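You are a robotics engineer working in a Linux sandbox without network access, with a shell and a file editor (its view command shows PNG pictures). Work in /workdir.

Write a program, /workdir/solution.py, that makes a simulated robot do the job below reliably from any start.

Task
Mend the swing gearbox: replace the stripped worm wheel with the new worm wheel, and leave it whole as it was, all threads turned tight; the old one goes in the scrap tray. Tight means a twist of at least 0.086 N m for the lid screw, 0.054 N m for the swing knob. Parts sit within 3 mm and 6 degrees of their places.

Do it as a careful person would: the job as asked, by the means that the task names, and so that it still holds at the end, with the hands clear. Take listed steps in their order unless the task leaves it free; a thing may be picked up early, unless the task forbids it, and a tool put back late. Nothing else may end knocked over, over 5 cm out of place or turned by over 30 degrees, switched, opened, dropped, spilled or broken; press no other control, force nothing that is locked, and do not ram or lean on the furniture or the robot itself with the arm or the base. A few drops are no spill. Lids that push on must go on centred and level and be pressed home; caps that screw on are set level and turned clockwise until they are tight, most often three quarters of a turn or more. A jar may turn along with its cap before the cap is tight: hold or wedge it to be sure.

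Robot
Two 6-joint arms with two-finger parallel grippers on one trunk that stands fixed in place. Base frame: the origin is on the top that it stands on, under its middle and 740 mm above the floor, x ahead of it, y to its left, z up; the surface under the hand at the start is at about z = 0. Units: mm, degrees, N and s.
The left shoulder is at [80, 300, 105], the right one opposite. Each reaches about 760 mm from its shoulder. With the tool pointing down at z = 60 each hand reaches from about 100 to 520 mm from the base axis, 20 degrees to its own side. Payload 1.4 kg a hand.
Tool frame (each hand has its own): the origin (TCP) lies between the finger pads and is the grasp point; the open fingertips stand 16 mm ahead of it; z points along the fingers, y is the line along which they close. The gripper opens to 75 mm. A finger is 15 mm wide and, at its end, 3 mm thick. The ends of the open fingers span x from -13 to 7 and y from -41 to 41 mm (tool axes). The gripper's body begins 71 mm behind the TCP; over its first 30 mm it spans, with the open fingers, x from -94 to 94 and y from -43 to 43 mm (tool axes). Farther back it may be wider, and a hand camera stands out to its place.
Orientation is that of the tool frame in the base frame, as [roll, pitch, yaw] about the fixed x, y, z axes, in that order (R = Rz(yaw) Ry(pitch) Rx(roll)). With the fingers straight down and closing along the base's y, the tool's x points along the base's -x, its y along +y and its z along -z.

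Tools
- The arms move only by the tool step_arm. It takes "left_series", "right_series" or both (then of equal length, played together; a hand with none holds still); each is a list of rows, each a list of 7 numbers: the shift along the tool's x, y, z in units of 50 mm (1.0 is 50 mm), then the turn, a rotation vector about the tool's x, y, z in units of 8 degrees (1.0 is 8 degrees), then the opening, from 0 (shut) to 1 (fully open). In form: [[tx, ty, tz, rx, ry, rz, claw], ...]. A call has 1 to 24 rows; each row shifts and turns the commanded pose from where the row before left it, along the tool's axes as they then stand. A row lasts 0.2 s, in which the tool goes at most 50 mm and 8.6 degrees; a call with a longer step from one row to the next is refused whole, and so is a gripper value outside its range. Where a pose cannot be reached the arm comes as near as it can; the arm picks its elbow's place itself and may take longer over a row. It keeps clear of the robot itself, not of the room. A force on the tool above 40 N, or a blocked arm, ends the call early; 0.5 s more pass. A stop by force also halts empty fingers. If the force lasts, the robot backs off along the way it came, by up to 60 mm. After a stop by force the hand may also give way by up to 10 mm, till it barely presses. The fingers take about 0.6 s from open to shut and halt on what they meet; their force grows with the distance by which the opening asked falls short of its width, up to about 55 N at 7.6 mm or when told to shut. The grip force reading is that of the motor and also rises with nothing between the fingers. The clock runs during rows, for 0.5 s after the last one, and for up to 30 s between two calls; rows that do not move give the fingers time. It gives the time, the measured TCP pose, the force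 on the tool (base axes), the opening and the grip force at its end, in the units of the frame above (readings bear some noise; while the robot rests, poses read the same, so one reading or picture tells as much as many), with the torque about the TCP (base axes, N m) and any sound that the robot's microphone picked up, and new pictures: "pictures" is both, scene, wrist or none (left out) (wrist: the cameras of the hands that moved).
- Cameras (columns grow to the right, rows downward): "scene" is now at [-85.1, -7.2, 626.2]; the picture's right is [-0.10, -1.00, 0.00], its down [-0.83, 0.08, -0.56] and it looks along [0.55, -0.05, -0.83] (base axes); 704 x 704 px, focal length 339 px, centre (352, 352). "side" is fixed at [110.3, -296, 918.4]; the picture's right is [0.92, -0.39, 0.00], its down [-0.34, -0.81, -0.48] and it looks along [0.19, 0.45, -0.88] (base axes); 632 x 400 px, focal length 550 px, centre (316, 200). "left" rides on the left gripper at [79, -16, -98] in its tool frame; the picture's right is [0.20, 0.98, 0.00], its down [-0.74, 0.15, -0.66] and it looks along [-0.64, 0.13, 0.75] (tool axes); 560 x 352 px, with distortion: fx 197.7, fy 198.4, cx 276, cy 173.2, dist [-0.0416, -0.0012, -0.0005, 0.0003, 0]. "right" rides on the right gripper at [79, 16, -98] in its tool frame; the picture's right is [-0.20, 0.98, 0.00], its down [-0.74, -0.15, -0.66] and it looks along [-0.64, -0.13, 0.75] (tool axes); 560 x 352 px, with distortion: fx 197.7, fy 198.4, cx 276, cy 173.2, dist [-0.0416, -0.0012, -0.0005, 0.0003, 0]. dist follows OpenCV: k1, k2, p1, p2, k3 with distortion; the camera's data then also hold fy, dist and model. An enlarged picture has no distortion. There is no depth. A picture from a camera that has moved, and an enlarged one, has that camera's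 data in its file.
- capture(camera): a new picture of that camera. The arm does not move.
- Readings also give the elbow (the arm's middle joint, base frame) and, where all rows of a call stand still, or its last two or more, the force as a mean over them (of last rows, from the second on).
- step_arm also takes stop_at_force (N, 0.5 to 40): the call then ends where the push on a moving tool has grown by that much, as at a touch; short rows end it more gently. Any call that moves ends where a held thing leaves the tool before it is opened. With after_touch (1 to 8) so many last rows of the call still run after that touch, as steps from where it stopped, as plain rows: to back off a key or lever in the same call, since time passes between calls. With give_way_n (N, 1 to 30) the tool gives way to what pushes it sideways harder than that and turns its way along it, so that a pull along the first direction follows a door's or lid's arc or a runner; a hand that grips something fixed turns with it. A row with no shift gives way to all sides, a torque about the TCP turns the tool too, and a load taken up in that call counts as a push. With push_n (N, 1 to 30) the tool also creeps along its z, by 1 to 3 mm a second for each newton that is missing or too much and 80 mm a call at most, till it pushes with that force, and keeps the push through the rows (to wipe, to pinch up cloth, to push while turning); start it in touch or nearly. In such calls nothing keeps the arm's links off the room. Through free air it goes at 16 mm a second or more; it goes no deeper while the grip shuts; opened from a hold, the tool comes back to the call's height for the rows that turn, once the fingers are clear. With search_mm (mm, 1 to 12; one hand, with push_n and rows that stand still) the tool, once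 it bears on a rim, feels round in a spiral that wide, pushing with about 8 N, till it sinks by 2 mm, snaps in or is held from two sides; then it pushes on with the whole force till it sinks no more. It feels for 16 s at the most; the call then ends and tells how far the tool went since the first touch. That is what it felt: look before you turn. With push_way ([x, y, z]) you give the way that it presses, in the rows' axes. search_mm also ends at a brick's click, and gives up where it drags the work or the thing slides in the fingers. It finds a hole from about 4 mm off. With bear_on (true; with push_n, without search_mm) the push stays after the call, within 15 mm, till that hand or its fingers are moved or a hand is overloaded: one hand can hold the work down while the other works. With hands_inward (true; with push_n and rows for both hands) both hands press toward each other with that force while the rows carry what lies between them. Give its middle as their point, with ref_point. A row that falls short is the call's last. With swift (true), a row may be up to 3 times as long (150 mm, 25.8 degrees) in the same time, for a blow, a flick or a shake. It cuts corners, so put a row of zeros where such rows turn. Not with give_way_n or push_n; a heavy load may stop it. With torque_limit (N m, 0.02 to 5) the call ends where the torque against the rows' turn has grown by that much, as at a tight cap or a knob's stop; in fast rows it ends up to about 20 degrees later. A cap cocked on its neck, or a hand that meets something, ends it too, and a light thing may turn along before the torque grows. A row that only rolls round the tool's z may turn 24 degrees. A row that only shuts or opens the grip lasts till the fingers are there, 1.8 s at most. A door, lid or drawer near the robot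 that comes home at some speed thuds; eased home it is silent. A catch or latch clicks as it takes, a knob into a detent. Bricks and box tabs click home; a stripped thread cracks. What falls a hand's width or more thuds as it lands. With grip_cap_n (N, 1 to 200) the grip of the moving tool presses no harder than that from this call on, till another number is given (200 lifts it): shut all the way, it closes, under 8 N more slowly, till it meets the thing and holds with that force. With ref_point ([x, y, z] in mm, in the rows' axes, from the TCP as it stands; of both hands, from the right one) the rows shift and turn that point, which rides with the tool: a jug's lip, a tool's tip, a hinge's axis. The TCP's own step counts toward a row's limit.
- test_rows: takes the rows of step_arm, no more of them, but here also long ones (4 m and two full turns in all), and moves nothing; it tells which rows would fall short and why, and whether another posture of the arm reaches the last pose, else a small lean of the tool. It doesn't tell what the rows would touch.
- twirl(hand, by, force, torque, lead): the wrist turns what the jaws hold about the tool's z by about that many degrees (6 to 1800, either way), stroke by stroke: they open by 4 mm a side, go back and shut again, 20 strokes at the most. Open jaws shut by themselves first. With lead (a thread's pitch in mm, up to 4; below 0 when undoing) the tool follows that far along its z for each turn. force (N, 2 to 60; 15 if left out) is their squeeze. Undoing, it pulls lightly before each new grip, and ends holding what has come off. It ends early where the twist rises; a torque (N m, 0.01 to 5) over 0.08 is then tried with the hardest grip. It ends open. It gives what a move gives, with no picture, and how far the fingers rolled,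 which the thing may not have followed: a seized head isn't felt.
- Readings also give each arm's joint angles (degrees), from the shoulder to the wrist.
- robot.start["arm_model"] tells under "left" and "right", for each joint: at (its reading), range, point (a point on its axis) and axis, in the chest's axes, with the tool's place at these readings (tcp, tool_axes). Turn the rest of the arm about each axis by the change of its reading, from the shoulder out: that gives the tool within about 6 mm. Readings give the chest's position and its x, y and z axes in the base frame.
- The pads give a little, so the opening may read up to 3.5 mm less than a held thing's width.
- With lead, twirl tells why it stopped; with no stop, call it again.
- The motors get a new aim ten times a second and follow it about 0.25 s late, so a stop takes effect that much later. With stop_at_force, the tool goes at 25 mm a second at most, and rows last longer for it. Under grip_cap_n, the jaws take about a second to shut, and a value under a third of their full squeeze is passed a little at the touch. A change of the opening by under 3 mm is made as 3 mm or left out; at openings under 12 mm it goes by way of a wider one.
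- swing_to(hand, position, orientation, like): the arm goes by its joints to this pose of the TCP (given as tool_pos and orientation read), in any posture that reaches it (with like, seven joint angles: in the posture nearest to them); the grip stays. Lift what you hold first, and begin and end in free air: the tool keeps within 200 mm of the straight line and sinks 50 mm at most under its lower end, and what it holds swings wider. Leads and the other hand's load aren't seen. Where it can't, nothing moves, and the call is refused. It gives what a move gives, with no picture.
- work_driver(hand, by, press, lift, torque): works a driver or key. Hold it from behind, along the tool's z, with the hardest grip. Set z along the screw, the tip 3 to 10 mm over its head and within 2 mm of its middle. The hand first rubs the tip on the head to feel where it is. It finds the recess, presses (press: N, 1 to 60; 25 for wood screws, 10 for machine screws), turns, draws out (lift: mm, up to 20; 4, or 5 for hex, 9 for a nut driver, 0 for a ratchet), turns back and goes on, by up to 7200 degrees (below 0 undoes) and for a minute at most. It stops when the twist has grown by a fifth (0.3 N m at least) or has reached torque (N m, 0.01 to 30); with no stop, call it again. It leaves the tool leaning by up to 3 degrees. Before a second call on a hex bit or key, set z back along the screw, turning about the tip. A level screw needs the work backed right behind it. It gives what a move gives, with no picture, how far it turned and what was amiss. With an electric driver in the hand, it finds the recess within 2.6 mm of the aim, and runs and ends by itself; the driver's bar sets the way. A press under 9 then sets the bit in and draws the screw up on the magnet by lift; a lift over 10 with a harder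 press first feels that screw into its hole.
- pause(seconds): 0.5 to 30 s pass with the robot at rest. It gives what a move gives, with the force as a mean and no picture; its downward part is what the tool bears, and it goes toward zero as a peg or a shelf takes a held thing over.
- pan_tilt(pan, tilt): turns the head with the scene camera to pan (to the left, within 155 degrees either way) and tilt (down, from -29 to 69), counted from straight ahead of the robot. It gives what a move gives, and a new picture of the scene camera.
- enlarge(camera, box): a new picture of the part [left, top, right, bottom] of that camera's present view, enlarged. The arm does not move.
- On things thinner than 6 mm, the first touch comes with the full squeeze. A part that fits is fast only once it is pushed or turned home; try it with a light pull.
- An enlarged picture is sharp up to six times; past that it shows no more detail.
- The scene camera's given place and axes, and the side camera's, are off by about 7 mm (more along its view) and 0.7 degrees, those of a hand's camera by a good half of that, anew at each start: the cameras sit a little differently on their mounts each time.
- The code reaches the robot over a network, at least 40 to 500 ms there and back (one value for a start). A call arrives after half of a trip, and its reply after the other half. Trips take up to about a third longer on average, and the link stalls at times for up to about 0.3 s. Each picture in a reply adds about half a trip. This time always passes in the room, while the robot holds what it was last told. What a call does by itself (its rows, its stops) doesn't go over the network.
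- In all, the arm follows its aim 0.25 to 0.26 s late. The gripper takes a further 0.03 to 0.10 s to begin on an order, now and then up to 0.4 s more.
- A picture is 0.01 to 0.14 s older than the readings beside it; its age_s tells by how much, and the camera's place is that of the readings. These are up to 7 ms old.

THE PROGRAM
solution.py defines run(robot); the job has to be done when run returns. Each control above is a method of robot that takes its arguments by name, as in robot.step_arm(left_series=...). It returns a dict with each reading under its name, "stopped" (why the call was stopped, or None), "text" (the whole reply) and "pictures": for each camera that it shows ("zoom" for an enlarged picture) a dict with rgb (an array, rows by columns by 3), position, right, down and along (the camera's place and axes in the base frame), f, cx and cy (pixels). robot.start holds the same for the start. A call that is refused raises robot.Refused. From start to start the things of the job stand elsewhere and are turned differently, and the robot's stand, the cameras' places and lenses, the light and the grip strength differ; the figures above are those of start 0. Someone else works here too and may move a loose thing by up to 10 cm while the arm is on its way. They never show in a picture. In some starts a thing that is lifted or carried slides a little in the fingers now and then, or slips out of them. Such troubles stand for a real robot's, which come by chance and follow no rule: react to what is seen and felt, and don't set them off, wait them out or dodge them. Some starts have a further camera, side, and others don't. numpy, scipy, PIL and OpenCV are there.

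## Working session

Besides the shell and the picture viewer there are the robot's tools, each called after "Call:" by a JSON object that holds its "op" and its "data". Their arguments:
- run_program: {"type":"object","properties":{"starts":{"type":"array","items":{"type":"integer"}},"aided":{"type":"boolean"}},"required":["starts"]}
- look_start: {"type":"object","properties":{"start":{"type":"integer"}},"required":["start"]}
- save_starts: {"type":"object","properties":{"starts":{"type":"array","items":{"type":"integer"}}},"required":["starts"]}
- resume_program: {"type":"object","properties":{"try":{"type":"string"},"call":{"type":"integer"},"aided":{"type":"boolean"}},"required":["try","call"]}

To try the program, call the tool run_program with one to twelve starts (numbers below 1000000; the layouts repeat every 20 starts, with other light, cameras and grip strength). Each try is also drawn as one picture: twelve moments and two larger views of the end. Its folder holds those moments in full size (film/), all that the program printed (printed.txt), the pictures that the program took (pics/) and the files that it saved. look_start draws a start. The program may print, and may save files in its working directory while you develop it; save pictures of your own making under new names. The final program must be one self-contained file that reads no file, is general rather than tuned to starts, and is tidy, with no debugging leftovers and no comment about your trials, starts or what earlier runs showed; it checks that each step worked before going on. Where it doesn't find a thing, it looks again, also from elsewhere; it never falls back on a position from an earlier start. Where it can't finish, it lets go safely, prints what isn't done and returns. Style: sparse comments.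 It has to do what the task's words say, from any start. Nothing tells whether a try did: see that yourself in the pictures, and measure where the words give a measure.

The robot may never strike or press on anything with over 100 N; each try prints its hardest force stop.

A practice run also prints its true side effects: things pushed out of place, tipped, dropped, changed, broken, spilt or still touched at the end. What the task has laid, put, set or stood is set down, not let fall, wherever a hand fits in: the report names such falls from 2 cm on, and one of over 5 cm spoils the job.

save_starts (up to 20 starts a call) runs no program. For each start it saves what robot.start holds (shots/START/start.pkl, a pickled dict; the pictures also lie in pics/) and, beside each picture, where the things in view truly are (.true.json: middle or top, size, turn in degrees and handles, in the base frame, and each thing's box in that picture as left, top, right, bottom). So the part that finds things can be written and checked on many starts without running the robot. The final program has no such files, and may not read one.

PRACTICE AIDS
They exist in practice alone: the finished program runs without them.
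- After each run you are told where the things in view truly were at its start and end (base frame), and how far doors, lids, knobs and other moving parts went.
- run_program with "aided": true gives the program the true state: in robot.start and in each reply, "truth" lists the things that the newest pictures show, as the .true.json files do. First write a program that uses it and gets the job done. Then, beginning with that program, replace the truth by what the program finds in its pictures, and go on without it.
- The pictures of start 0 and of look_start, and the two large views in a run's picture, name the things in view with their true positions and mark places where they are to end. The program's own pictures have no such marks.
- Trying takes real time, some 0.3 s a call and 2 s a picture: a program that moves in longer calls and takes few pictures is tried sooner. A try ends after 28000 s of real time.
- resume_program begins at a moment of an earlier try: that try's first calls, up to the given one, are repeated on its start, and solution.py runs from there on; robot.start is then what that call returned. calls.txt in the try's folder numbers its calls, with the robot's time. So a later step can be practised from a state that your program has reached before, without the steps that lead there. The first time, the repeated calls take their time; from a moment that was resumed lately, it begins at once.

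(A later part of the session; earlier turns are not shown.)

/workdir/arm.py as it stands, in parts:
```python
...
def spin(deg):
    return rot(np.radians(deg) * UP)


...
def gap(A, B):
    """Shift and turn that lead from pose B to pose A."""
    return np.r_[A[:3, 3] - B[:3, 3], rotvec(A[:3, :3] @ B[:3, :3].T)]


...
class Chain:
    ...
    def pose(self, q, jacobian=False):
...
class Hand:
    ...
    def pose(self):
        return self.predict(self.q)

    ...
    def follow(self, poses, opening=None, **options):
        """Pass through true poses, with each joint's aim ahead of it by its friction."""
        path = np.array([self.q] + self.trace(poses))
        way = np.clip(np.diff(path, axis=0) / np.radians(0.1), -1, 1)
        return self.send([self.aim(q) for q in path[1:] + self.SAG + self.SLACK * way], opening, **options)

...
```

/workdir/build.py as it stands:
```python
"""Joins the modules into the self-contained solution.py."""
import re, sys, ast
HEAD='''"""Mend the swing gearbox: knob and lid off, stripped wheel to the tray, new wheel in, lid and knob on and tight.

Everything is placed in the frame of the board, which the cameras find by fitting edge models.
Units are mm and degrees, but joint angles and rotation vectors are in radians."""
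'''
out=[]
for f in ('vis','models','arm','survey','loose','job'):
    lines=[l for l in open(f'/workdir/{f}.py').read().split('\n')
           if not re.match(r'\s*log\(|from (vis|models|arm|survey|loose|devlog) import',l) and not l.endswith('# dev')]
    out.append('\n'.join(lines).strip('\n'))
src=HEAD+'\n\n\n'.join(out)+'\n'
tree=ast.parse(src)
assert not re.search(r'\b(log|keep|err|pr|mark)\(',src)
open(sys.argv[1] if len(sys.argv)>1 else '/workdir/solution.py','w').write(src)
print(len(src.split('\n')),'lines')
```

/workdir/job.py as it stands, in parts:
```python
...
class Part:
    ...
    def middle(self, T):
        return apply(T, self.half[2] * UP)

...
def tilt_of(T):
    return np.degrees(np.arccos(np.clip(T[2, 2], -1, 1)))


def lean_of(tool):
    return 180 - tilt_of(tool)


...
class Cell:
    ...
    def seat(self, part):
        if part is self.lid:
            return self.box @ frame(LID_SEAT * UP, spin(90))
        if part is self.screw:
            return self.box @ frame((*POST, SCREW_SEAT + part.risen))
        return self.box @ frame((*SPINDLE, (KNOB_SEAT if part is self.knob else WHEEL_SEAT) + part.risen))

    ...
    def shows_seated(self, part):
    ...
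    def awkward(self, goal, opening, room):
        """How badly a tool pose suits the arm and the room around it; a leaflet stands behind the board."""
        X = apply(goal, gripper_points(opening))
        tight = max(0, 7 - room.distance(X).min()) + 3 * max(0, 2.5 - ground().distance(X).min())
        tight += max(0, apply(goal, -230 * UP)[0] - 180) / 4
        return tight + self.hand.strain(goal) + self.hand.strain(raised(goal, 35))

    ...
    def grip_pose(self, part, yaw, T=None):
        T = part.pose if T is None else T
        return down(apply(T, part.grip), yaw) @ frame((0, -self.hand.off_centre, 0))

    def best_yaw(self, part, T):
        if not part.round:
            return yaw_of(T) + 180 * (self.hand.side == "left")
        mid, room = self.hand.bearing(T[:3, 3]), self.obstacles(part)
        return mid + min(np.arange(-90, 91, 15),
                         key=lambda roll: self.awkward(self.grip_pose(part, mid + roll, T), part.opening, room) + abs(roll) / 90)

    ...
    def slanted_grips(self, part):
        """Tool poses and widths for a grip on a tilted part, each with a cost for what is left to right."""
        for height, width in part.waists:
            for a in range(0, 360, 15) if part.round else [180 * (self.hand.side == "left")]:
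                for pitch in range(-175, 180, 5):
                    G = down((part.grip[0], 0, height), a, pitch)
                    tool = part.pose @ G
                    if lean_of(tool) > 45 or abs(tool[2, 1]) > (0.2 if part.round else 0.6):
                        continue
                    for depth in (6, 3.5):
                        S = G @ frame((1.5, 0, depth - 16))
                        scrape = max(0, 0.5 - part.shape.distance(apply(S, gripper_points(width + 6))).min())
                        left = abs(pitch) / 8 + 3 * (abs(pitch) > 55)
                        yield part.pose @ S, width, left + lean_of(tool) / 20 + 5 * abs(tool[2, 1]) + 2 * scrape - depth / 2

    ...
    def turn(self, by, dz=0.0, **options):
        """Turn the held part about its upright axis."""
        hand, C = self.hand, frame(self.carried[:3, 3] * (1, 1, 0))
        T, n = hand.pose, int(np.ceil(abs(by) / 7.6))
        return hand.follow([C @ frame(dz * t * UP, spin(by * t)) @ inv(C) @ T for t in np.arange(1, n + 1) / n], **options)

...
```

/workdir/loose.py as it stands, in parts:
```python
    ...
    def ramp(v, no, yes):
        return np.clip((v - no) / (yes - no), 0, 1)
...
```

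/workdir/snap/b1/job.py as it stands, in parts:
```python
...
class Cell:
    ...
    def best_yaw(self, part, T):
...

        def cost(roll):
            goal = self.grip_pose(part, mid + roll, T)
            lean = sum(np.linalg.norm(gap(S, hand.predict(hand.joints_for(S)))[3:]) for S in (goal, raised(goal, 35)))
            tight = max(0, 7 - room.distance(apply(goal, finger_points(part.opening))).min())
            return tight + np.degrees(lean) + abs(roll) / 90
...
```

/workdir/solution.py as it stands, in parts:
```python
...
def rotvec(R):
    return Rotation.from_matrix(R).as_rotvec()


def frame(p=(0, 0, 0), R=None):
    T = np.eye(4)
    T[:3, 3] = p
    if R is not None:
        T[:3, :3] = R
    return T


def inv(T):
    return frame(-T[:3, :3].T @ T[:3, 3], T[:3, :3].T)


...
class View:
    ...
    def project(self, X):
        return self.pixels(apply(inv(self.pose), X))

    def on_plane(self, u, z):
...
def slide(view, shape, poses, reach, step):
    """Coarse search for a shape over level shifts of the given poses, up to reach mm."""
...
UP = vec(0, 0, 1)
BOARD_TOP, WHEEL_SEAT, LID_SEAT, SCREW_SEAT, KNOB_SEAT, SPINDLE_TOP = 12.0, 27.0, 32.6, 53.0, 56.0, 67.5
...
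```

```bash
cd /workdir && awk 'length>121 && !/log\(|# dev/{print FILENAME":"FNR": "$0}' vis.py models.py arm.py survey.py loose.py job.py; python3 - <<'E'
import ast,re
src=open('/workdir/solution.py').read(); t=ast.parse(src)
names=[n.name for n in ast.walk(t) if isinstance(n,(ast.FunctionDef,ast.ClassDef))]
names+=[x.id for n in t.body if isinstance(n,ast.Assign) for x in ast.walk(n.targets[0]) if isinstance(x,ast.Name)]
print([n for n in names if len(re.findall(r'\b'+n+r'\b',src))<2])
attrs=set(re.findall(r'self\.(\w+)',src)); print([a for a in attrs if len(re.findall(r'\.'+a+r'\b',src))<2 and not re.search(r'def '+a+r'\b',src)])
for f in ast.walk(t):
    if isinstance(f,ast.FunctionDef):
        st={n.id for n in ast.walk(f) if isinstance(n,ast.Name) and isinstance(n.ctx,ast.Store)}|{a.arg for a in f.args.args}
        ld={n.id for n in ast.walk(f) if isinstance(n,ast.Name) and isinstance(n.ctx,ast.Load)}
        u=st-ld-{'_','self'}
        if u: print(f.name,u)
E
grep -n -i -E "open\(|import |truth|pickle" solution.py; grep -n -B3 -A3 -i "left the" runs/061_start116/calls.txt | head -20; cat runs/061_start116/printed.txt
```

```text
arm.py:97:         self.cov = np.diag(np.r_[np.radians([1, 1.2, 1.2, 2.5, 2.5, 2.5]), self.PLAY, 10, 10, 4, np.radians([0.4, 0.8])] ** 2)
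arm.py:112:         self.read = frame(reply[s + "_tool_pos"], Rotation.from_euler("xyz", reply[s + "_orientation"], degrees=True).as_matrix())
arm.py:173:             n = int(max(1, np.ceil(np.linalg.norm(d[:3, 3]) / 48), np.ceil(np.degrees(np.linalg.norm(rotvec(d[:3, :3]))) / 8.3)))
arm.py:209:             reply = self.robot.swing_to(hand=self.side, position=T[:3, 3].tolist(), like=self.reply[self.side + "_joint angles"],
arm.py:210:                                         orientation=Rotation.from_matrix(T[:3, :3]).as_euler("xyz", degrees=True).tolist())
loose.py:16:         like = ramp(g, 1.13, 1.09) * ramp(g, 0.6, 0.7) * ramp(r, 150, 120) * (1 + ramp(b - g, -0.01, 0.04) * ramp(r, 50, 70))
loose.py:54:         return [(spin(yaw) @ rot(np.radians([a, b, 0])), 0.02 * (a == b == 0)) for yaw in range(0, 360, 10) for a, b in tilts]
job.py:160:         if part.round and tilt_of(T) < 15 and np.linalg.norm(near.on_plane(near.project(part.middle(T)), seat[2]) - seat) < 4:
job.py:221:         return share > 0.42 and np.linalg.norm(gap(T, seat)[:3]) < 3 and (part is not self.lid or self.shows_seated(self.screw))
job.py:270:             for S in slide(view, part.shape, [hand.pose @ slip @ self.grasp for slip in slips], 4, 0.4)[:2 if pitch else 3]:
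job.py:319:         top = hang + max([SPINDLE_TOP + 5] + [p.pose[2, 3] + 2 * p.half[2] for p in self.parts if p.pose is not None]) + 8
job.py:352:                          key=lambda roll: self.awkward(self.grip_pose(part, mid + roll, T), part.opening, room) + abs(roll) / 90)
job.py:388:                         yield part.pose @ S, width, left + lean_of(tool) / 20 + 5 * abs(tool[2, 1]) + 2 * scrape - depth / 2
job.py:451:             poses = [frame(p, spin(hand.bearing(p) + 180 * (hand.side == "left") + roll)) for p in middles for roll in rolls]
job.py:581:         return hand.follow([C @ frame(dz * t * UP, spin(by * t)) @ inv(C) @ T for t in np.arange(1, n + 1) / n], **options)
['run']
['BACKLASH']
5:import cv2
6:import numpy as np
7:from scipy.optimize import lsq_linear
8:from scipy.spatial import ConvexHull
9:from scipy.spatial.transform import Rotation
Mishap: the right arm was stopped (stopped in row 5 (right hand): the held thing left the tool; the commanded pose is now the measured one)
The gearbox is mended.
```

```bash
cd /workdir && python3 - <<'E'
def sub(f,pairs):
    s=open(f).read()
    for a,b in pairs:
        assert s.count(a)==1,a
        s=s.replace(a,b)
    open(f,'w').write(s)
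sub('arm.py',[
("        self.cov = np.diag(np.r_[np.radians([1, 1.2, 1.2, 2.5, 2.5, 2.5]), self.PLAY, 10, 10, 4, np.radians([0.4, 0.8])] ** 2)",
 "        spread = np.r_[np.radians([1, 1.2, 1.2, 2.5, 2.5, 2.5]), self.PLAY, 10, 10, 4, np.radians([0.4, 0.8])]\n        self.cov = np.diag(spread ** 2)"),
('''        self.read = frame(reply[s + "_tool_pos"], Rotation.from_euler("xyz", reply[s + "_orientation"], degrees=True).as_matrix())''',
 '''        turn = Rotation.from_euler("xyz", reply[s + "_orientation"], degrees=True)\n        self.read = frame(reply[s + "_tool_pos"], turn.as_matrix())'''),
("            n = int(max(1, np.ceil(np.linalg.norm(d[:3, 3]) / 48), np.ceil(np.degrees(np.linalg.norm(rotvec(d[:3, :3]))) / 8.3)))",
 "            shift, turn = np.linalg.norm(d[:3, 3]), np.degrees(np.linalg.norm(rotvec(d[:3, :3])))\n            n = int(max(1, np.ceil(shift / 48), np.ceil(turn / 8.3)))"),
('''        try:
            reply = self.robot.swing_to(hand=self.side, position=T[:3, 3].tolist(), like=self.reply[self.side + "_joint angles"],
                                        orientation=Rotation.from_matrix(T[:3, :3]).as_euler("xyz", degrees=True).tolist())''',
'''        angles = Rotation.from_matrix(T[:3, :3]).as_euler("xyz", degrees=True)
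        try:
            reply = self.robot.swing_to(hand=self.side, position=T[:3, 3].tolist(), orientation=angles.tolist(),
                                        like=self.reply[self.side + "_joint angles"])'''),
])
sub('loose.py',[
("        like = ramp(g, 1.13, 1.09) * ramp(g, 0.6, 0.7) * ramp(r, 150, 120) * (1 + ramp(b - g, -0.01, 0.04) * ramp(r, 50, 70))",
 "        bluish = ramp(b - g, -0.01, 0.04) * ramp(r, 50, 70)\n        like = ramp(g, 1.13, 1.09) * ramp(g, 0.6, 0.7) * ramp(r, 150, 120) * (1 + bluish)"),
("0.02 * (a == b == 0)) for yaw in range(0, 360, 10) for a, b in tilts]","0.02 * (a == b == 0))\n                for yaw in range(0, 360, 10) for a, b in tilts]"),
])
sub('job.py',[
("        if part.round and tilt_of(T) < 15 and np.linalg.norm(near.on_plane(near.project(part.middle(T)), seat[2]) - seat) < 4:",
 "        off_seat = np.linalg.norm(near.on_plane(near.project(part.middle(T)), seat[2]) - seat)\n        if part.round and tilt_of(T) < 15 and off_seat < 4:"),
("        return share > 0.42 and np.linalg.norm(gap(T, seat)[:3]) < 3 and (part is not self.lid or self.shows_seated(self.screw))",
 "        there = share > 0.42 and np.linalg.norm(gap(T, seat)[:3]) < 3\n        return there and (part is not self.lid or self.shows_seated(self.screw))"),
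('''            for S in slide(view, part.shape, [hand.pose @ slip @ self.grasp for slip in slips], 4, 0.4)[:2 if pitch else 3]:''',
 '''            starts = slide(view, part.shape, [hand.pose @ slip @ self.grasp for slip in slips], 4, 0.4)\n            for S in starts[:2 if pitch else 3]:'''),
("        top = hang + max([SPINDLE_TOP + 5] + [p.pose[2, 3] + 2 * p.half[2] for p in self.parts if p.pose is not None]) + 8",
 "        tops = [p.pose[2, 3] + 2 * p.half[2] for p in self.parts if p.pose is not None]\n        top = hang + max([SPINDLE_TOP + 5] + tops) + 8"),
('''        return mid + min(np.arange(-90, 91, 15),
                         key=lambda roll: self.awkward(self.grip_pose(part, mid + roll, T), part.opening, room) + abs(roll) / 90)''',
'''
        def cost(roll):
            return self.awkward(self.grip_pose(part, mid + roll, T), part.opening, room) + abs(roll) / 90
        return mid + min(np.arange(-90, 91, 15), key=cost)'''),
('''                        left = abs(pitch) / 8 + 3 * (abs(pitch) > 55)
                        yield part.pose @ S, width, left + lean_of(tool) / 20 + 5 * abs(tool[2, 1]) + 2 * scrape - depth / 2''',
'''                        cost = abs(pitch) / 8 + 3 * (abs(pitch) > 55) + lean_of(tool) / 20 + 5 * abs(tool[2, 1])
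                        yield part.pose @ S, width, cost + 2 * scrape - depth / 2'''),
('''+ roll)) for p in middles for roll in rolls]''','''+ roll))\n                     for p in middles for roll in rolls]'''),
("        return hand.follow([C @ frame(dz * t * UP, spin(by * t)) @ inv(C) @ T for t in np.arange(1, n + 1) / n], **options)",
 "        poses = [C @ frame(dz * t * UP, spin(by * t)) @ inv(C) @ T for t in np.arange(1, n + 1) / n]\n        return hand.follow(poses, **options)"),
])
E
python3 build.py && python3 -c "import solution" && diff old/solution_061.py solution.py | grep -c '^[<>]' && awk 'length>121' solution.py | wc -l && cp solution.py old/solution_062.py
```

```text
1836 lines
48
0
```

Call:
{"op": "run_program", "data": {"starts": [124,125,126,127,128,129,130,131,132,133,134,135]}}

```text
start 124: the program ran to its end; ended at 1259 s after 713 calls; force stops 0; side effects: none; picture: runs/062_start124/film.png
truly, at the start (base frame, mm): new worm wheel middle [262.0, -40.0, 23.0], turned 175.0 degrees; gearbox lid middle [270.0, -145.0, 43.0], turned -90.0 degrees; lid screw middle [270.0, -183.0, 55.0], turned -90.0 degrees; swing knob middle [267.0, -121.0, 69.0], turned -90.0 degrees; scrap top [375.0, 25.0, 16.0], turned -90.0 degrees; gearbox board middle [315.0, -145.0, 13.0], turned -90.0 degrees; gearbox housing middle [270.0, -138.0, 40.0], turned -90.0 degrees; gearbox leaflet middle [595.0, -145.0, 133.0], turned -90.0 degrees; scrap tray middle [375.0, 25.0, 23.0], turned -90.0 degrees
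truly, at the end (base frame, mm): new worm wheel middle [268.0, -121.0, 37.0], turned 163.0 degrees; gearbox lid middle [270.0, -145.0, 43.0], turned -90.0 degrees; lid screw middle [270.0, -183.0, 55.0], turned -94.0 degrees; swing knob middle [267.0, -121.0, 69.0], turned -82.0 degrees; stripped worm wheel middle [376.0, 24.0, 27.0], turned -88.0 degrees; scrap top [375.0, 25.0, 16.0], turned -90.0 degrees; gearbox housing middle [270.0, -138.0, 40.0], turned -90.0 degrees; gearbox board middle [315.0, -145.0, 13.0], turned -90.0 degrees; scrap tray middle [375.0, 25.0, 23.0], turned -90.0 degrees
Mishap: the swing knob isn't where it was
The gearbox is mended.

start 125: the program ran to its end; ended at 1409 s after 797 calls; force stops 0; side effects: none; picture: runs/062_start125/film.png
truly, at the start (base frame, mm): new worm wheel middle [186.0, 71.0, 18.0], turned -29.0 degrees; gearbox lid middle [270.0, 5.0, 43.0], turned -90.0 degrees; lid screw middle [270.0, -33.0, 55.0], turned -90.0 degrees; swing knob middle [267.0, 29.0, 69.0], turned -90.0 degrees; scrap top [375.0, 175.0, 16.0], turned -90.0 degrees; scrap tray middle [375.0, 175.0, 23.0], turned -90.0 degrees; gearbox housing middle [270.0, 12.0, 40.0], turned -90.0 degrees; gearbox board middle [315.0, 5.0, 13.0], turned -90.0 degrees; gearbox leaflet middle [595.0, 5.0, 133.0], turned -90.0 degrees
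truly, at the end (base frame, mm): crank gear middle [268.0, 5.0, 27.0], turned -90.0 degrees; new worm wheel middle [268.0, 29.0, 37.0], turned -79.0 degrees; gearbox lid middle [271.0, 5.0, 43.0], turned -90.0 degrees; lid screw middle [271.0, -33.0, 55.0], turned -95.0 degrees; swing knob middle [268.0, 29.0, 69.0], turned -84.0 degrees; stripped worm wheel middle [373.0, 178.0, 27.0], turned -71.0 degrees; scrap top [375.0, 175.0, 16.0], turned -90.0 degrees; scrap tray middle [375.0, 175.0, 23.0], turned -90.0 degrees; gearbox housing middle [271.0, 12.0, 40.0], turned -90.0 degrees; gearbox board middle [315.0, 5.0, 13.0], turned -90.0 degrees
Mishap: the grip missed the new worm wheel
Mishap: the new worm wheel isn't where it was
The gearbox is mended.

start 126: the program ran to its end; ended at 1431 s after 679 calls; force stops 0; side effects: none; picture: runs/062_start126/film.png
truly, at the start (base frame, mm): new worm wheel middle [166.0, 93.0, 23.0], turned 161.0 degrees; gearbox lid middle [220.0, -45.0, 43.0], turned -90.0 degrees; lid screw middle [220.0, -83.0, 55.0], turned -90.0 degrees; swing knob middle [217.0, -21.0, 69.0], turned -90.0 degrees; scrap top [325.0, 125.0, 16.0], turned -90.0 degrees; scrap tray middle [325.0, 125.0, 23.0], turned -90.0 degrees; gearbox leaflet middle [545.0, -45.0, 133.0], turned -90.0 degrees; gearbox board middle [265.0, -45.0, 13.0], turned -90.0 degrees; gearbox housing middle [220.0, -38.0, 40.0], turned -90.0 degrees
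truly, at the end (base frame, mm): crank gear middle [217.0, -46.0, 27.0], turned -90.0 degrees; new worm wheel middle [218.0, -21.0, 37.0], turned 161.0 degrees; gearbox lid middle [221.0, -45.0, 43.0], turned -90.0 degrees; lid screw middle [221.0, -83.0, 55.0], turned -93.0 degrees; swing knob middle [218.0, -21.0, 69.0], turned -91.0 degrees; stripped worm wheel middle [320.0, 126.0, 27.0], turned -75.0 degrees; scrap top [325.0, 125.0, 16.0], turned -90.0 degrees; scrap tray middle [325.0, 125.0, 23.0], turned -90.0 degrees; gearbox housing middle [221.0, -38.0, 40.0], turned -90.0 degrees; gearbox board middle [265.0, -45.0, 13.0], turned -90.0 degrees
The gearbox is mended.

start 127: the program ran to its end; ended at 1217 s after 698 calls; force stops 0; side effects: none; picture: runs/062_start127/film.png
truly, at the start (base frame, mm): new worm wheel middle [192.0, 71.0, 23.0], turned -81.0 degrees; gearbox lid middle [220.0, -95.0, 43.0], turned -90.0 degrees; lid screw middle [220.0, -133.0, 55.0], turned -90.0 degrees; swing knob middle [217.0, -71.0, 69.0], turned -90.0 degrees; scrap top [325.0, -19.0, 16.0], turned -46.0 degrees; gearbox leaflet middle [545.0, -95.0, 133.0], turned -90.0 degrees; gearbox board middle [265.0, -95.0, 13.0], turned -90.0 degrees; gearbox housing middle [220.0, -88.0, 40.0], turned -90.0 degrees; scrap tray middle [325.0, -19.0, 23.0], turned -46.0 degrees
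truly, at the end (base frame, mm): new worm wheel middle [217.0, -71.0, 37.0], turned -96.0 degrees; gearbox lid middle [220.0, -95.0, 43.0], turned -90.0 degrees; lid screw middle [220.0, -133.0, 55.0], turned -104.0 degrees; swing knob middle [217.0, -71.0, 69.0], turned -92.0 degrees; stripped worm wheel middle [324.0, -18.0, 27.0], turned -98.0 degrees; scrap top [325.0, -19.0, 16.0], turned -46.0 degrees; gearbox housing middle [220.0, -88.0, 40.0], turned -90.0 degrees; gearbox board middle [265.0, -95.0, 13.0], turned -90.0 degrees; scrap tray middle [325.0, -19.0, 23.0], turned -46.0 degrees; gearbox leaflet middle [545.0, -95.0, 133.0], turned -90.0 degrees
The gearbox is mended.

start 128: the program ran to its end; ended at 1184 s after 680 calls; force stops 0; side effects: none; picture: runs/062_start128/film.png
truly, at the start (base frame, mm): new worm wheel middle [291.0, -105.0, 23.0], turned 173.0 degrees; gearbox lid middle [220.0, -45.0, 43.0], turned -90.0 degrees; lid screw middle [220.0, -83.0, 55.0], turned -90.0 degrees; swing knob middle [217.0, -21.0, 69.0], turned -90.0 degrees; scrap top [321.0, 74.0, 16.0], turned -106.0 degrees; gearbox leaflet middle [545.0, -45.0, 133.0], turned -90.0 degrees; gearbox board middle [265.0, -45.0, 13.0], turned -90.0 degrees; scrap tray middle [321.0, 74.0, 23.0], turned -106.0 degrees; gearbox housing middle [220.0, -38.0, 40.0], turned -90.0 degrees
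truly, at the end (base frame, mm): crank gear middle [217.0, -46.0, 27.0], turned -89.0 degrees; new worm wheel middle [217.0, -21.0, 37.0], turned -167.0 degrees; gearbox lid middle [220.0, -45.0, 43.0], turned -90.0 degrees; lid screw middle [221.0, -83.0, 55.0], turned -114.0 degrees; swing knob middle [218.0, -21.0, 69.0], turned -102.0 degrees; stripped worm wheel middle [323.0, 73.0, 27.0], turned -95.0 degrees; scrap top [321.0, 74.0, 16.0], turned -106.0 degrees; scrap tray middle [321.0, 74.0, 23.0], turned -106.0 degrees; gearbox housing middle [221.0, -38.0, 40.0], turned -90.0 degrees; gearbox board middle [265.0, -45.0, 13.0], turned -90.0 degrees
The gearbox is mended.

start 129: the program ran to its end; ended at 1242 s after 686 calls; force stops 0; side effects: none; picture: runs/062_start129/film.png
truly, at the start (base frame, mm): new worm wheel middle [223.0, -33.0, 23.0], turned -128.0 degrees; gearbox lid middle [270.0, -145.0, 43.0], turned -90.0 degrees; lid screw middle [270.0, -183.0, 55.0], turned -90.0 degrees; swing knob middle [267.0, -121.0, 69.0], turned -90.0 degrees; scrap top [371.0, 1.0, 16.0], turned 70.0 degrees; gearbox board middle [315.0, -145.0, 13.0], turned -90.0 degrees; gearbox housing middle [270.0, -138.0, 40.0], turned -90.0 degrees; gearbox leaflet middle [595.0, -145.0, 133.0], turned -90.0 degrees; scrap tray middle [371.0, 1.0, 23.0], turned 70.0 degrees
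truly, at the end (base frame, mm): new worm wheel middle [268.0, -121.0, 37.0], turned -146.0 degrees; gearbox lid middle [271.0, -145.0, 43.0], turned -90.0 degrees; lid screw middle [271.0, -183.0, 55.0], turned -99.0 degrees; swing knob middle [268.0, -121.0, 69.0], turned -93.0 degrees; stripped worm wheel middle [372.0, 0.0, 27.0], turned 1.0 degrees; scrap top [371.0, 1.0, 16.0], turned 70.0 degrees; gearbox housing middle [271.0, -138.0, 40.0], turned -90.0 degrees; gearbox board middle [315.0, -145.0, 13.0], turned -90.0 degrees; scrap tray middle [371.0, 1.0, 23.0], turned 70.0 degrees; gearbox leaflet middle [595.0, -145.0, 133.0], turned -90.0 degrees
The gearbox is mended.

start 130: the program ran to its end; ended at 1235 s after 694 calls; force stops 0; side effects: none; picture: runs/062_start130/film.png
truly, at the start (base frame, mm): new worm wheel middle [304.0, -100.0, 23.0], turned -173.0 degrees; gearbox lid middle [220.0, -45.0, 43.0], turned -90.0 degrees; lid screw middle [220.0, -83.0, 55.0], turned -90.0 degrees; swing knob middle [217.0, -21.0, 69.0], turned -90.0 degrees; scrap top [325.0, 125.0, 16.0], turned -90.0 degrees; scrap tray middle [325.0, 125.0, 23.0], turned -90.0 degrees; gearbox leaflet middle [545.0, -45.0, 133.0], turned -90.0 degrees; gearbox board middle [265.0, -45.0, 13.0], turned -90.0 degrees; gearbox housing middle [220.0, -38.0, 40.0], turned -90.0 degrees
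truly, at the end (base frame, mm): crank gear middle [218.0, -45.0, 27.0], turned -89.0 degrees; new worm wheel middle [218.0, -21.0, 37.0], turned -152.0 degrees; gearbox lid middle [220.0, -45.0, 43.0], turned -90.0 degrees; lid screw middle [221.0, -83.0, 55.0], turned -97.0 degrees; swing knob middle [218.0, -21.0, 69.0], turned -82.0 degrees; stripped worm wheel middle [324.0, 127.0, 27.0], turned -72.0 degrees; scrap top [325.0, 125.0, 16.0], turned -90.0 degrees; scrap tray middle [325.0, 125.0, 23.0], turned -90.0 degrees; gearbox housing middle [221.0, -38.0, 40.0], turned -90.0 degrees; gearbox board middle [265.0, -45.0, 13.0], turned -90.0 degrees
The gearbox is mended.

start 131: the program ran to its end; ended at 1241 s after 687 calls; force stops 0; side effects: none; picture: runs/062_start131/film.png
truly, at the start (base frame, mm): new worm wheel middle [200.0, 3.0, 23.0], turned 131.0 degrees; gearbox lid middle [270.0, -45.0, 43.0], turned -90.0 degrees; lid screw middle [270.0, -83.0, 55.0], turned -90.0 degrees; swing knob middle [267.0, -21.0, 69.0], turned -90.0 degrees; scrap top [375.0, 125.0, 16.0], turned -90.0 degrees; scrap tray middle [375.0, 125.0, 23.0], turned -90.0 degrees; gearbox board middle [315.0, -45.0, 13.0], turned -90.0 degrees; gearbox housing middle [270.0, -38.0, 40.0], turned -90.0 degrees; gearbox leaflet middle [595.0, -45.0, 133.0], turned -90.0 degrees
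truly, at the end (base frame, mm): crank gear middle [267.0, -46.0, 27.0], turned -91.0 degrees; new worm wheel middle [268.0, -21.0, 37.0], turned -147.0 degrees; gearbox lid middle [271.0, -45.0, 43.0], turned -90.0 degrees; lid screw middle [270.0, -83.0, 55.0], turned -98.0 degrees; swing knob middle [267.0, -21.0, 69.0], turned -92.0 degrees; stripped worm wheel middle [374.0, 124.0, 27.0], turned -78.0 degrees; scrap top [375.0, 125.0, 16.0], turned -90.0 degrees; scrap tray middle [375.0, 125.0, 23.0], turned -90.0 degrees; gearbox housing middle [270.0, -38.0, 40.0], turned -90.0 degrees; gearbox board middle [315.0, -45.0, 13.0], turned -90.0 degrees
The gearbox is mended.

start 132: the program ran to its end; ended at 1231 s after 697 calls; force stops 0; side effects: none; picture: runs/062_start132/film.png
truly, at the start (base frame, mm): new worm wheel middle [202.0, 88.0, 23.0], turned 139.0 degrees; gearbox lid middle [220.0, -95.0, 43.0], turned -90.0 degrees; lid screw middle [220.0, -133.0, 55.0], turned -90.0 degrees; swing knob middle [217.0, -71.0, 69.0], turned -90.0 degrees; scrap top [316.0, 56.0, 16.0], turned 167.0 degrees; gearbox leaflet middle [545.0, -78.0, 133.0], turned -89.0 degrees; gearbox board middle [265.0, -95.0, 13.0], turned -90.0 degrees; gearbox housing middle [220.0, -88.0, 40.0], turned -90.0 degrees; scrap tray middle [316.0, 56.0, 23.0], turned 167.0 degrees
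truly, at the end (base frame, mm): crank gear middle [217.0, -95.0, 27.0], turned -90.0 degrees; new worm wheel middle [217.0, -71.0, 37.0], turned -176.0 degrees; gearbox lid middle [221.0, -94.0, 43.0], turned -90.0 degrees; lid screw middle [220.0, -133.0, 55.0], turned -100.0 degrees; swing knob middle [217.0, -71.0, 69.0], turned -94.0 degrees; stripped worm wheel middle [315.0, 57.0, 27.0], turned -82.0 degrees; scrap top [316.0, 56.0, 16.0], turned 167.0 degrees; gearbox housing middle [220.0, -88.0, 40.0], turned -90.0 degrees; gearbox board middle [265.0, -95.0, 13.0], turned -90.0 degrees; scrap tray middle [316.0, 56.0, 23.0], turned 167.0 degrees; gearbox leaflet middle [545.0, -78.0, 133.0], turned -89.0 degrees
The gearbox is mended.

start 133: the program ran to its end; ended at 1623 s after 808 calls; force stops 0; side effects: none; picture: runs/062_start133/film.png
truly, at the start (base frame, mm): new worm wheel middle [229.0, 131.0, 23.0], turned -104.0 degrees; gearbox lid middle [270.0, -95.0, 43.0], turned -90.0 degrees; lid screw middle [270.0, -133.0, 55.0], turned -90.0 degrees; swing knob middle [267.0, -71.0, 69.0], turned -90.0 degrees; scrap top [375.0, 75.0, 16.0], turned -90.0 degrees; scrap tray middle [375.0, 75.0, 23.0], turned -90.0 degrees; gearbox board middle [315.0, -95.0, 13.0], turned -90.0 degrees; gearbox housing middle [270.0, -88.0, 40.0], turned -90.0 degrees; gearbox leaflet middle [595.0, -95.0, 133.0], turned -90.0 degrees
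truly, at the end (base frame, mm): crank gear middle [268.0, -95.0, 27.0], turned -91.0 degrees; new worm wheel middle [268.0, -71.0, 37.0], turned -32.0 degrees; gearbox lid middle [270.0, -95.0, 43.0], turned -90.0 degrees; lid screw middle [270.0, -133.0, 55.0], turned -108.0 degrees; swing knob middle [267.0, -71.0, 69.0], turned 121.0 degrees; stripped worm wheel middle [378.0, 77.0, 27.0], turned -125.0 degrees; scrap top [375.0, 75.0, 16.0], turned -90.0 degrees; gearbox housing middle [270.0, -88.0, 40.0], turned -90.0 degrees; gearbox board middle [315.0, -95.0, 13.0], turned -90.0 degrees; scrap tray middle [375.0, 75.0, 23.0], turned -90.0 degrees
Mishap: the swing knob isn't where it was
The gearbox is mended.

start 134: the program ran to its end; ended at 1188 s after 692 calls; force stops 0; side effects: none; picture: runs/062_start134/film.png
truly, at the start (base frame, mm): new worm wheel middle [283.0, -150.0, 23.0], turned 168.0 degrees; gearbox lid middle [220.0, -45.0, 43.0], turned -90.0 degrees; lid screw middle [220.0, -83.0, 55.0], turned -90.0 degrees; swing knob middle [217.0, -21.0, 69.0], turned -90.0 degrees; scrap top [325.0, 125.0, 16.0], turned -90.0 degrees; scrap tray middle [325.0, 125.0, 23.0], turned -90.0 degrees; gearbox leaflet middle [544.0, -70.0, 133.0], turned -87.0 degrees; gearbox board middle [265.0, -45.0, 13.0], turned -90.0 degrees; gearbox housing middle [220.0, -38.0, 40.0], turned -90.0 degrees
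truly, at the end (base frame, mm): new worm wheel middle [218.0, -20.0, 37.0], turned -166.0 degrees; gearbox lid middle [221.0, -45.0, 43.0], turned -90.0 degrees; lid screw middle [220.0, -83.0, 55.0], turned -98.0 degrees; swing knob middle [217.0, -21.0, 69.0], turned -94.0 degrees; stripped worm wheel middle [321.0, 127.0, 27.0], turned -74.0 degrees; scrap top [325.0, 125.0, 16.0], turned -90.0 degrees; scrap tray middle [325.0, 125.0, 23.0], turned -90.0 degrees; gearbox housing middle [220.0, -38.0, 40.0], turned -90.0 degrees; gearbox board middle [265.0, -45.0, 13.0], turned -90.0 degrees
The gearbox is mended.

start 135: the program ran to its end; ended at 1303 s after 702 calls; force stops 0; side effects: none; picture: runs/062_start135/film.png
truly, at the start (base frame, mm): new worm wheel middle [237.0, 103.0, 23.0], turned -91.0 degrees; gearbox lid middle [270.0, -95.0, 43.0], turned -90.0 degrees; lid screw middle [270.0, -133.0, 55.0], turned -90.0 degrees; swing knob middle [267.0, -71.0, 69.0], turned -90.0 degrees; scrap top [373.0, -83.0, 16.0], turned -97.0 degrees; scrap tray middle [373.0, -83.0, 23.0], turned -97.0 degrees; gearbox board middle [315.0, -95.0, 13.0], turned -90.0 degrees; gearbox housing middle [270.0, -88.0, 40.0], turned -90.0 degrees; gearbox leaflet middle [595.0, -95.0, 133.0], turned -90.0 degrees
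truly, at the end (base frame, mm): new worm wheel middle [267.0, -71.0, 37.0], turned -13.0 degrees; gearbox lid middle [270.0, -95.0, 43.0], turned -90.0 degrees; lid screw middle [270.0, -133.0, 55.0], turned -105.0 degrees; swing knob middle [267.0, -71.0, 69.0], turned -88.0 degrees; stripped worm wheel middle [372.0, -83.0, 27.0], turned -75.0 degrees; scrap top [373.0, -83.0, 16.0], turned -97.0 degrees; gearbox housing middle [270.0, -88.0, 40.0], turned -90.0 degrees; gearbox board middle [315.0, -95.0, 13.0], turned -90.0 degrees; scrap tray middle [373.0, -83.0, 23.0], turned -97.0 degrees; gearbox leaflet middle [595.0, -95.0, 133.0], turned -90.0 degrees
Mishap: the right arm was stopped (stopped in row 8 (right hand): the held thing left the tool; the commanded pose is now the measured one)
The gearbox is mended.
```

```bash
cd /workdir && cmp solution.py runs/062_start135/solution.py && echo same as tested; for k in 124 125 133 135; do echo "== $k"; cat runs/062_start$k/printed.txt; done; grep -n -i -E "truth|pickle|devlog|workdir|open\(" solution.py; ls runs/062_start133/pics | wc -l
```

```text
same as tested
== 124
Mishap: the swing knob isn't where it was
The gearbox is mended.
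== 125
Mishap: the grip missed the new worm wheel
Mishap: the new worm wheel isn't where it was
The gearbox is mended.
== 133
Mishap: the swing knob isn't where it was
The gearbox is mended.
== 135
Mishap: the right arm was stopped (stopped in row 8 (right hand): the held thing left the tool; the commanded pose is now the measured one)
The gearbox is mended.
320
```

View /workdir/runs/062_start133/film.png

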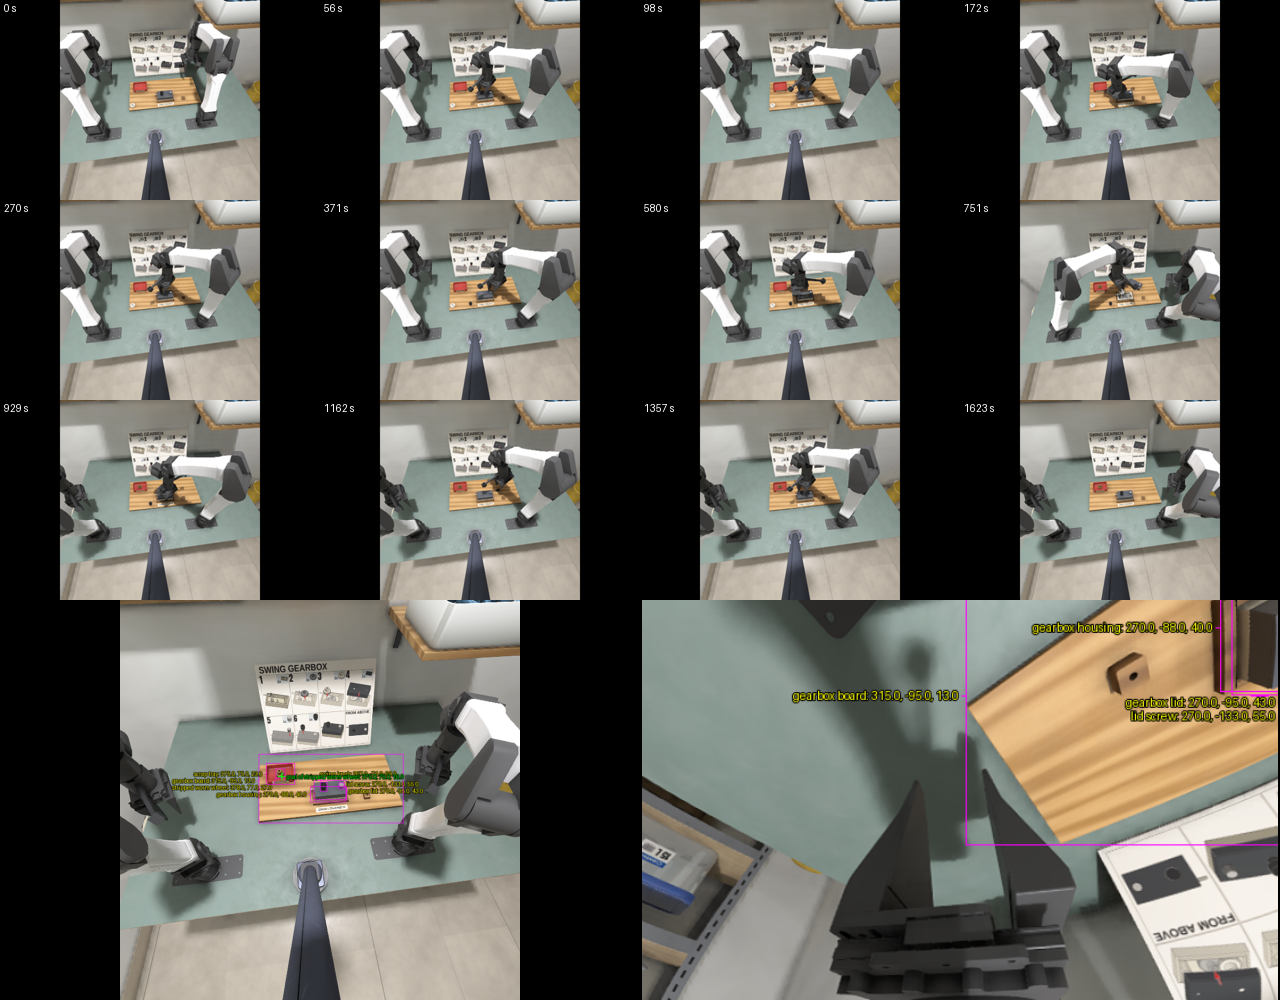

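View /workdir/runs/062_start125/film.png

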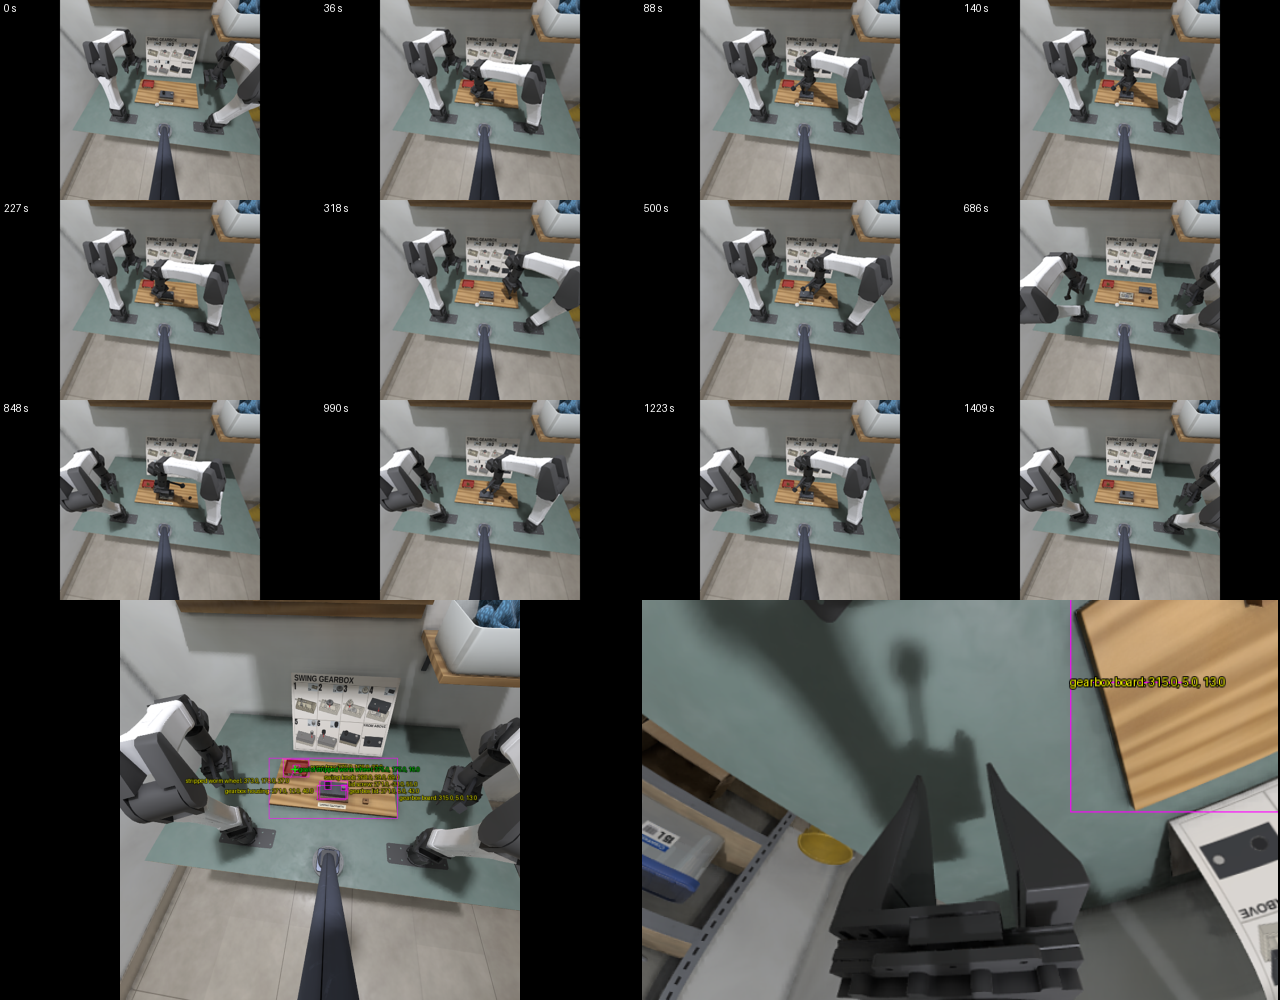

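View /workdir/runs/062_start135/film.png

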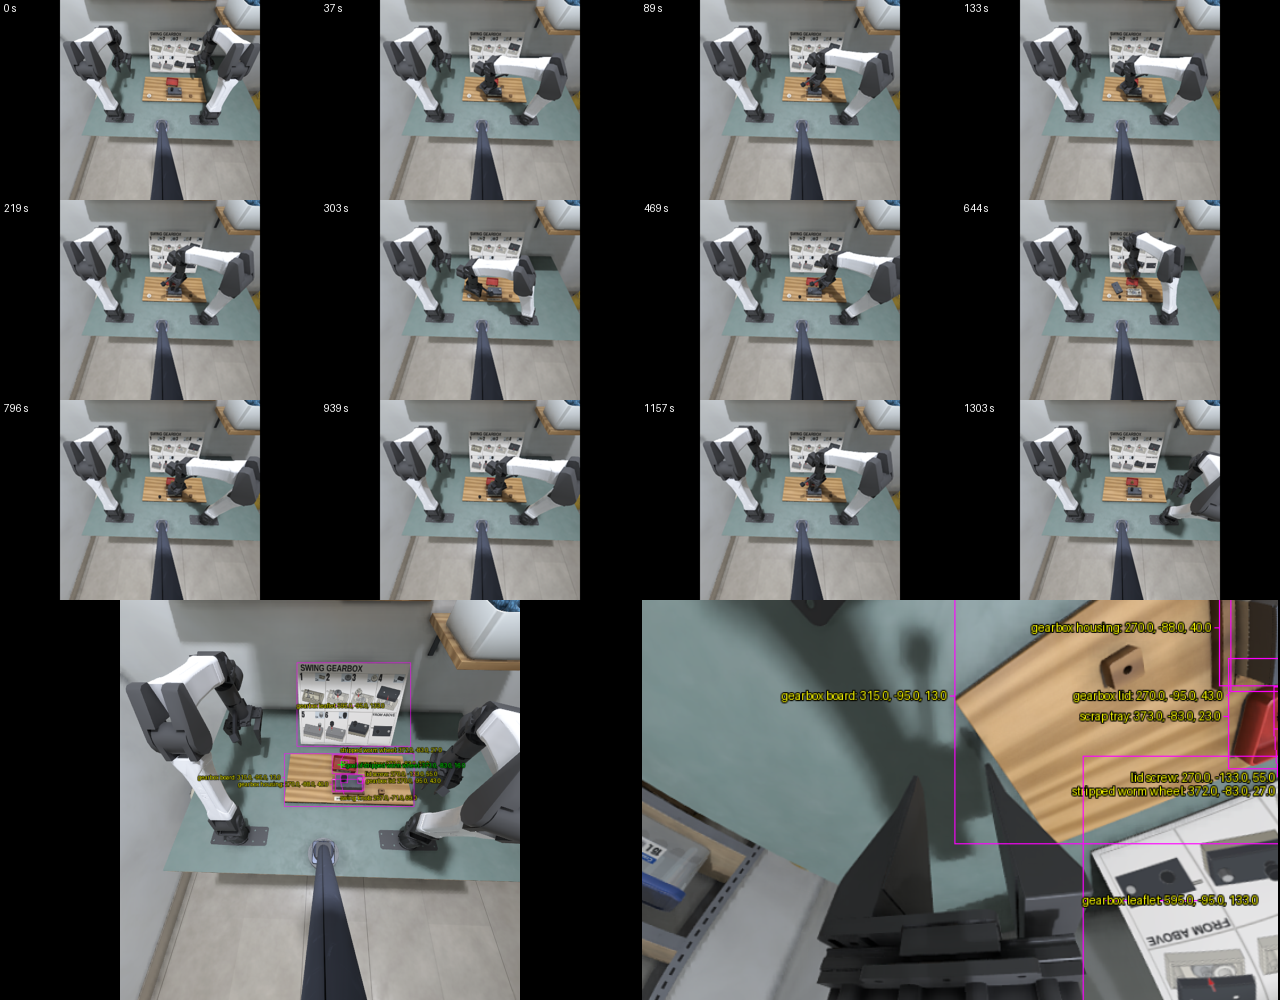

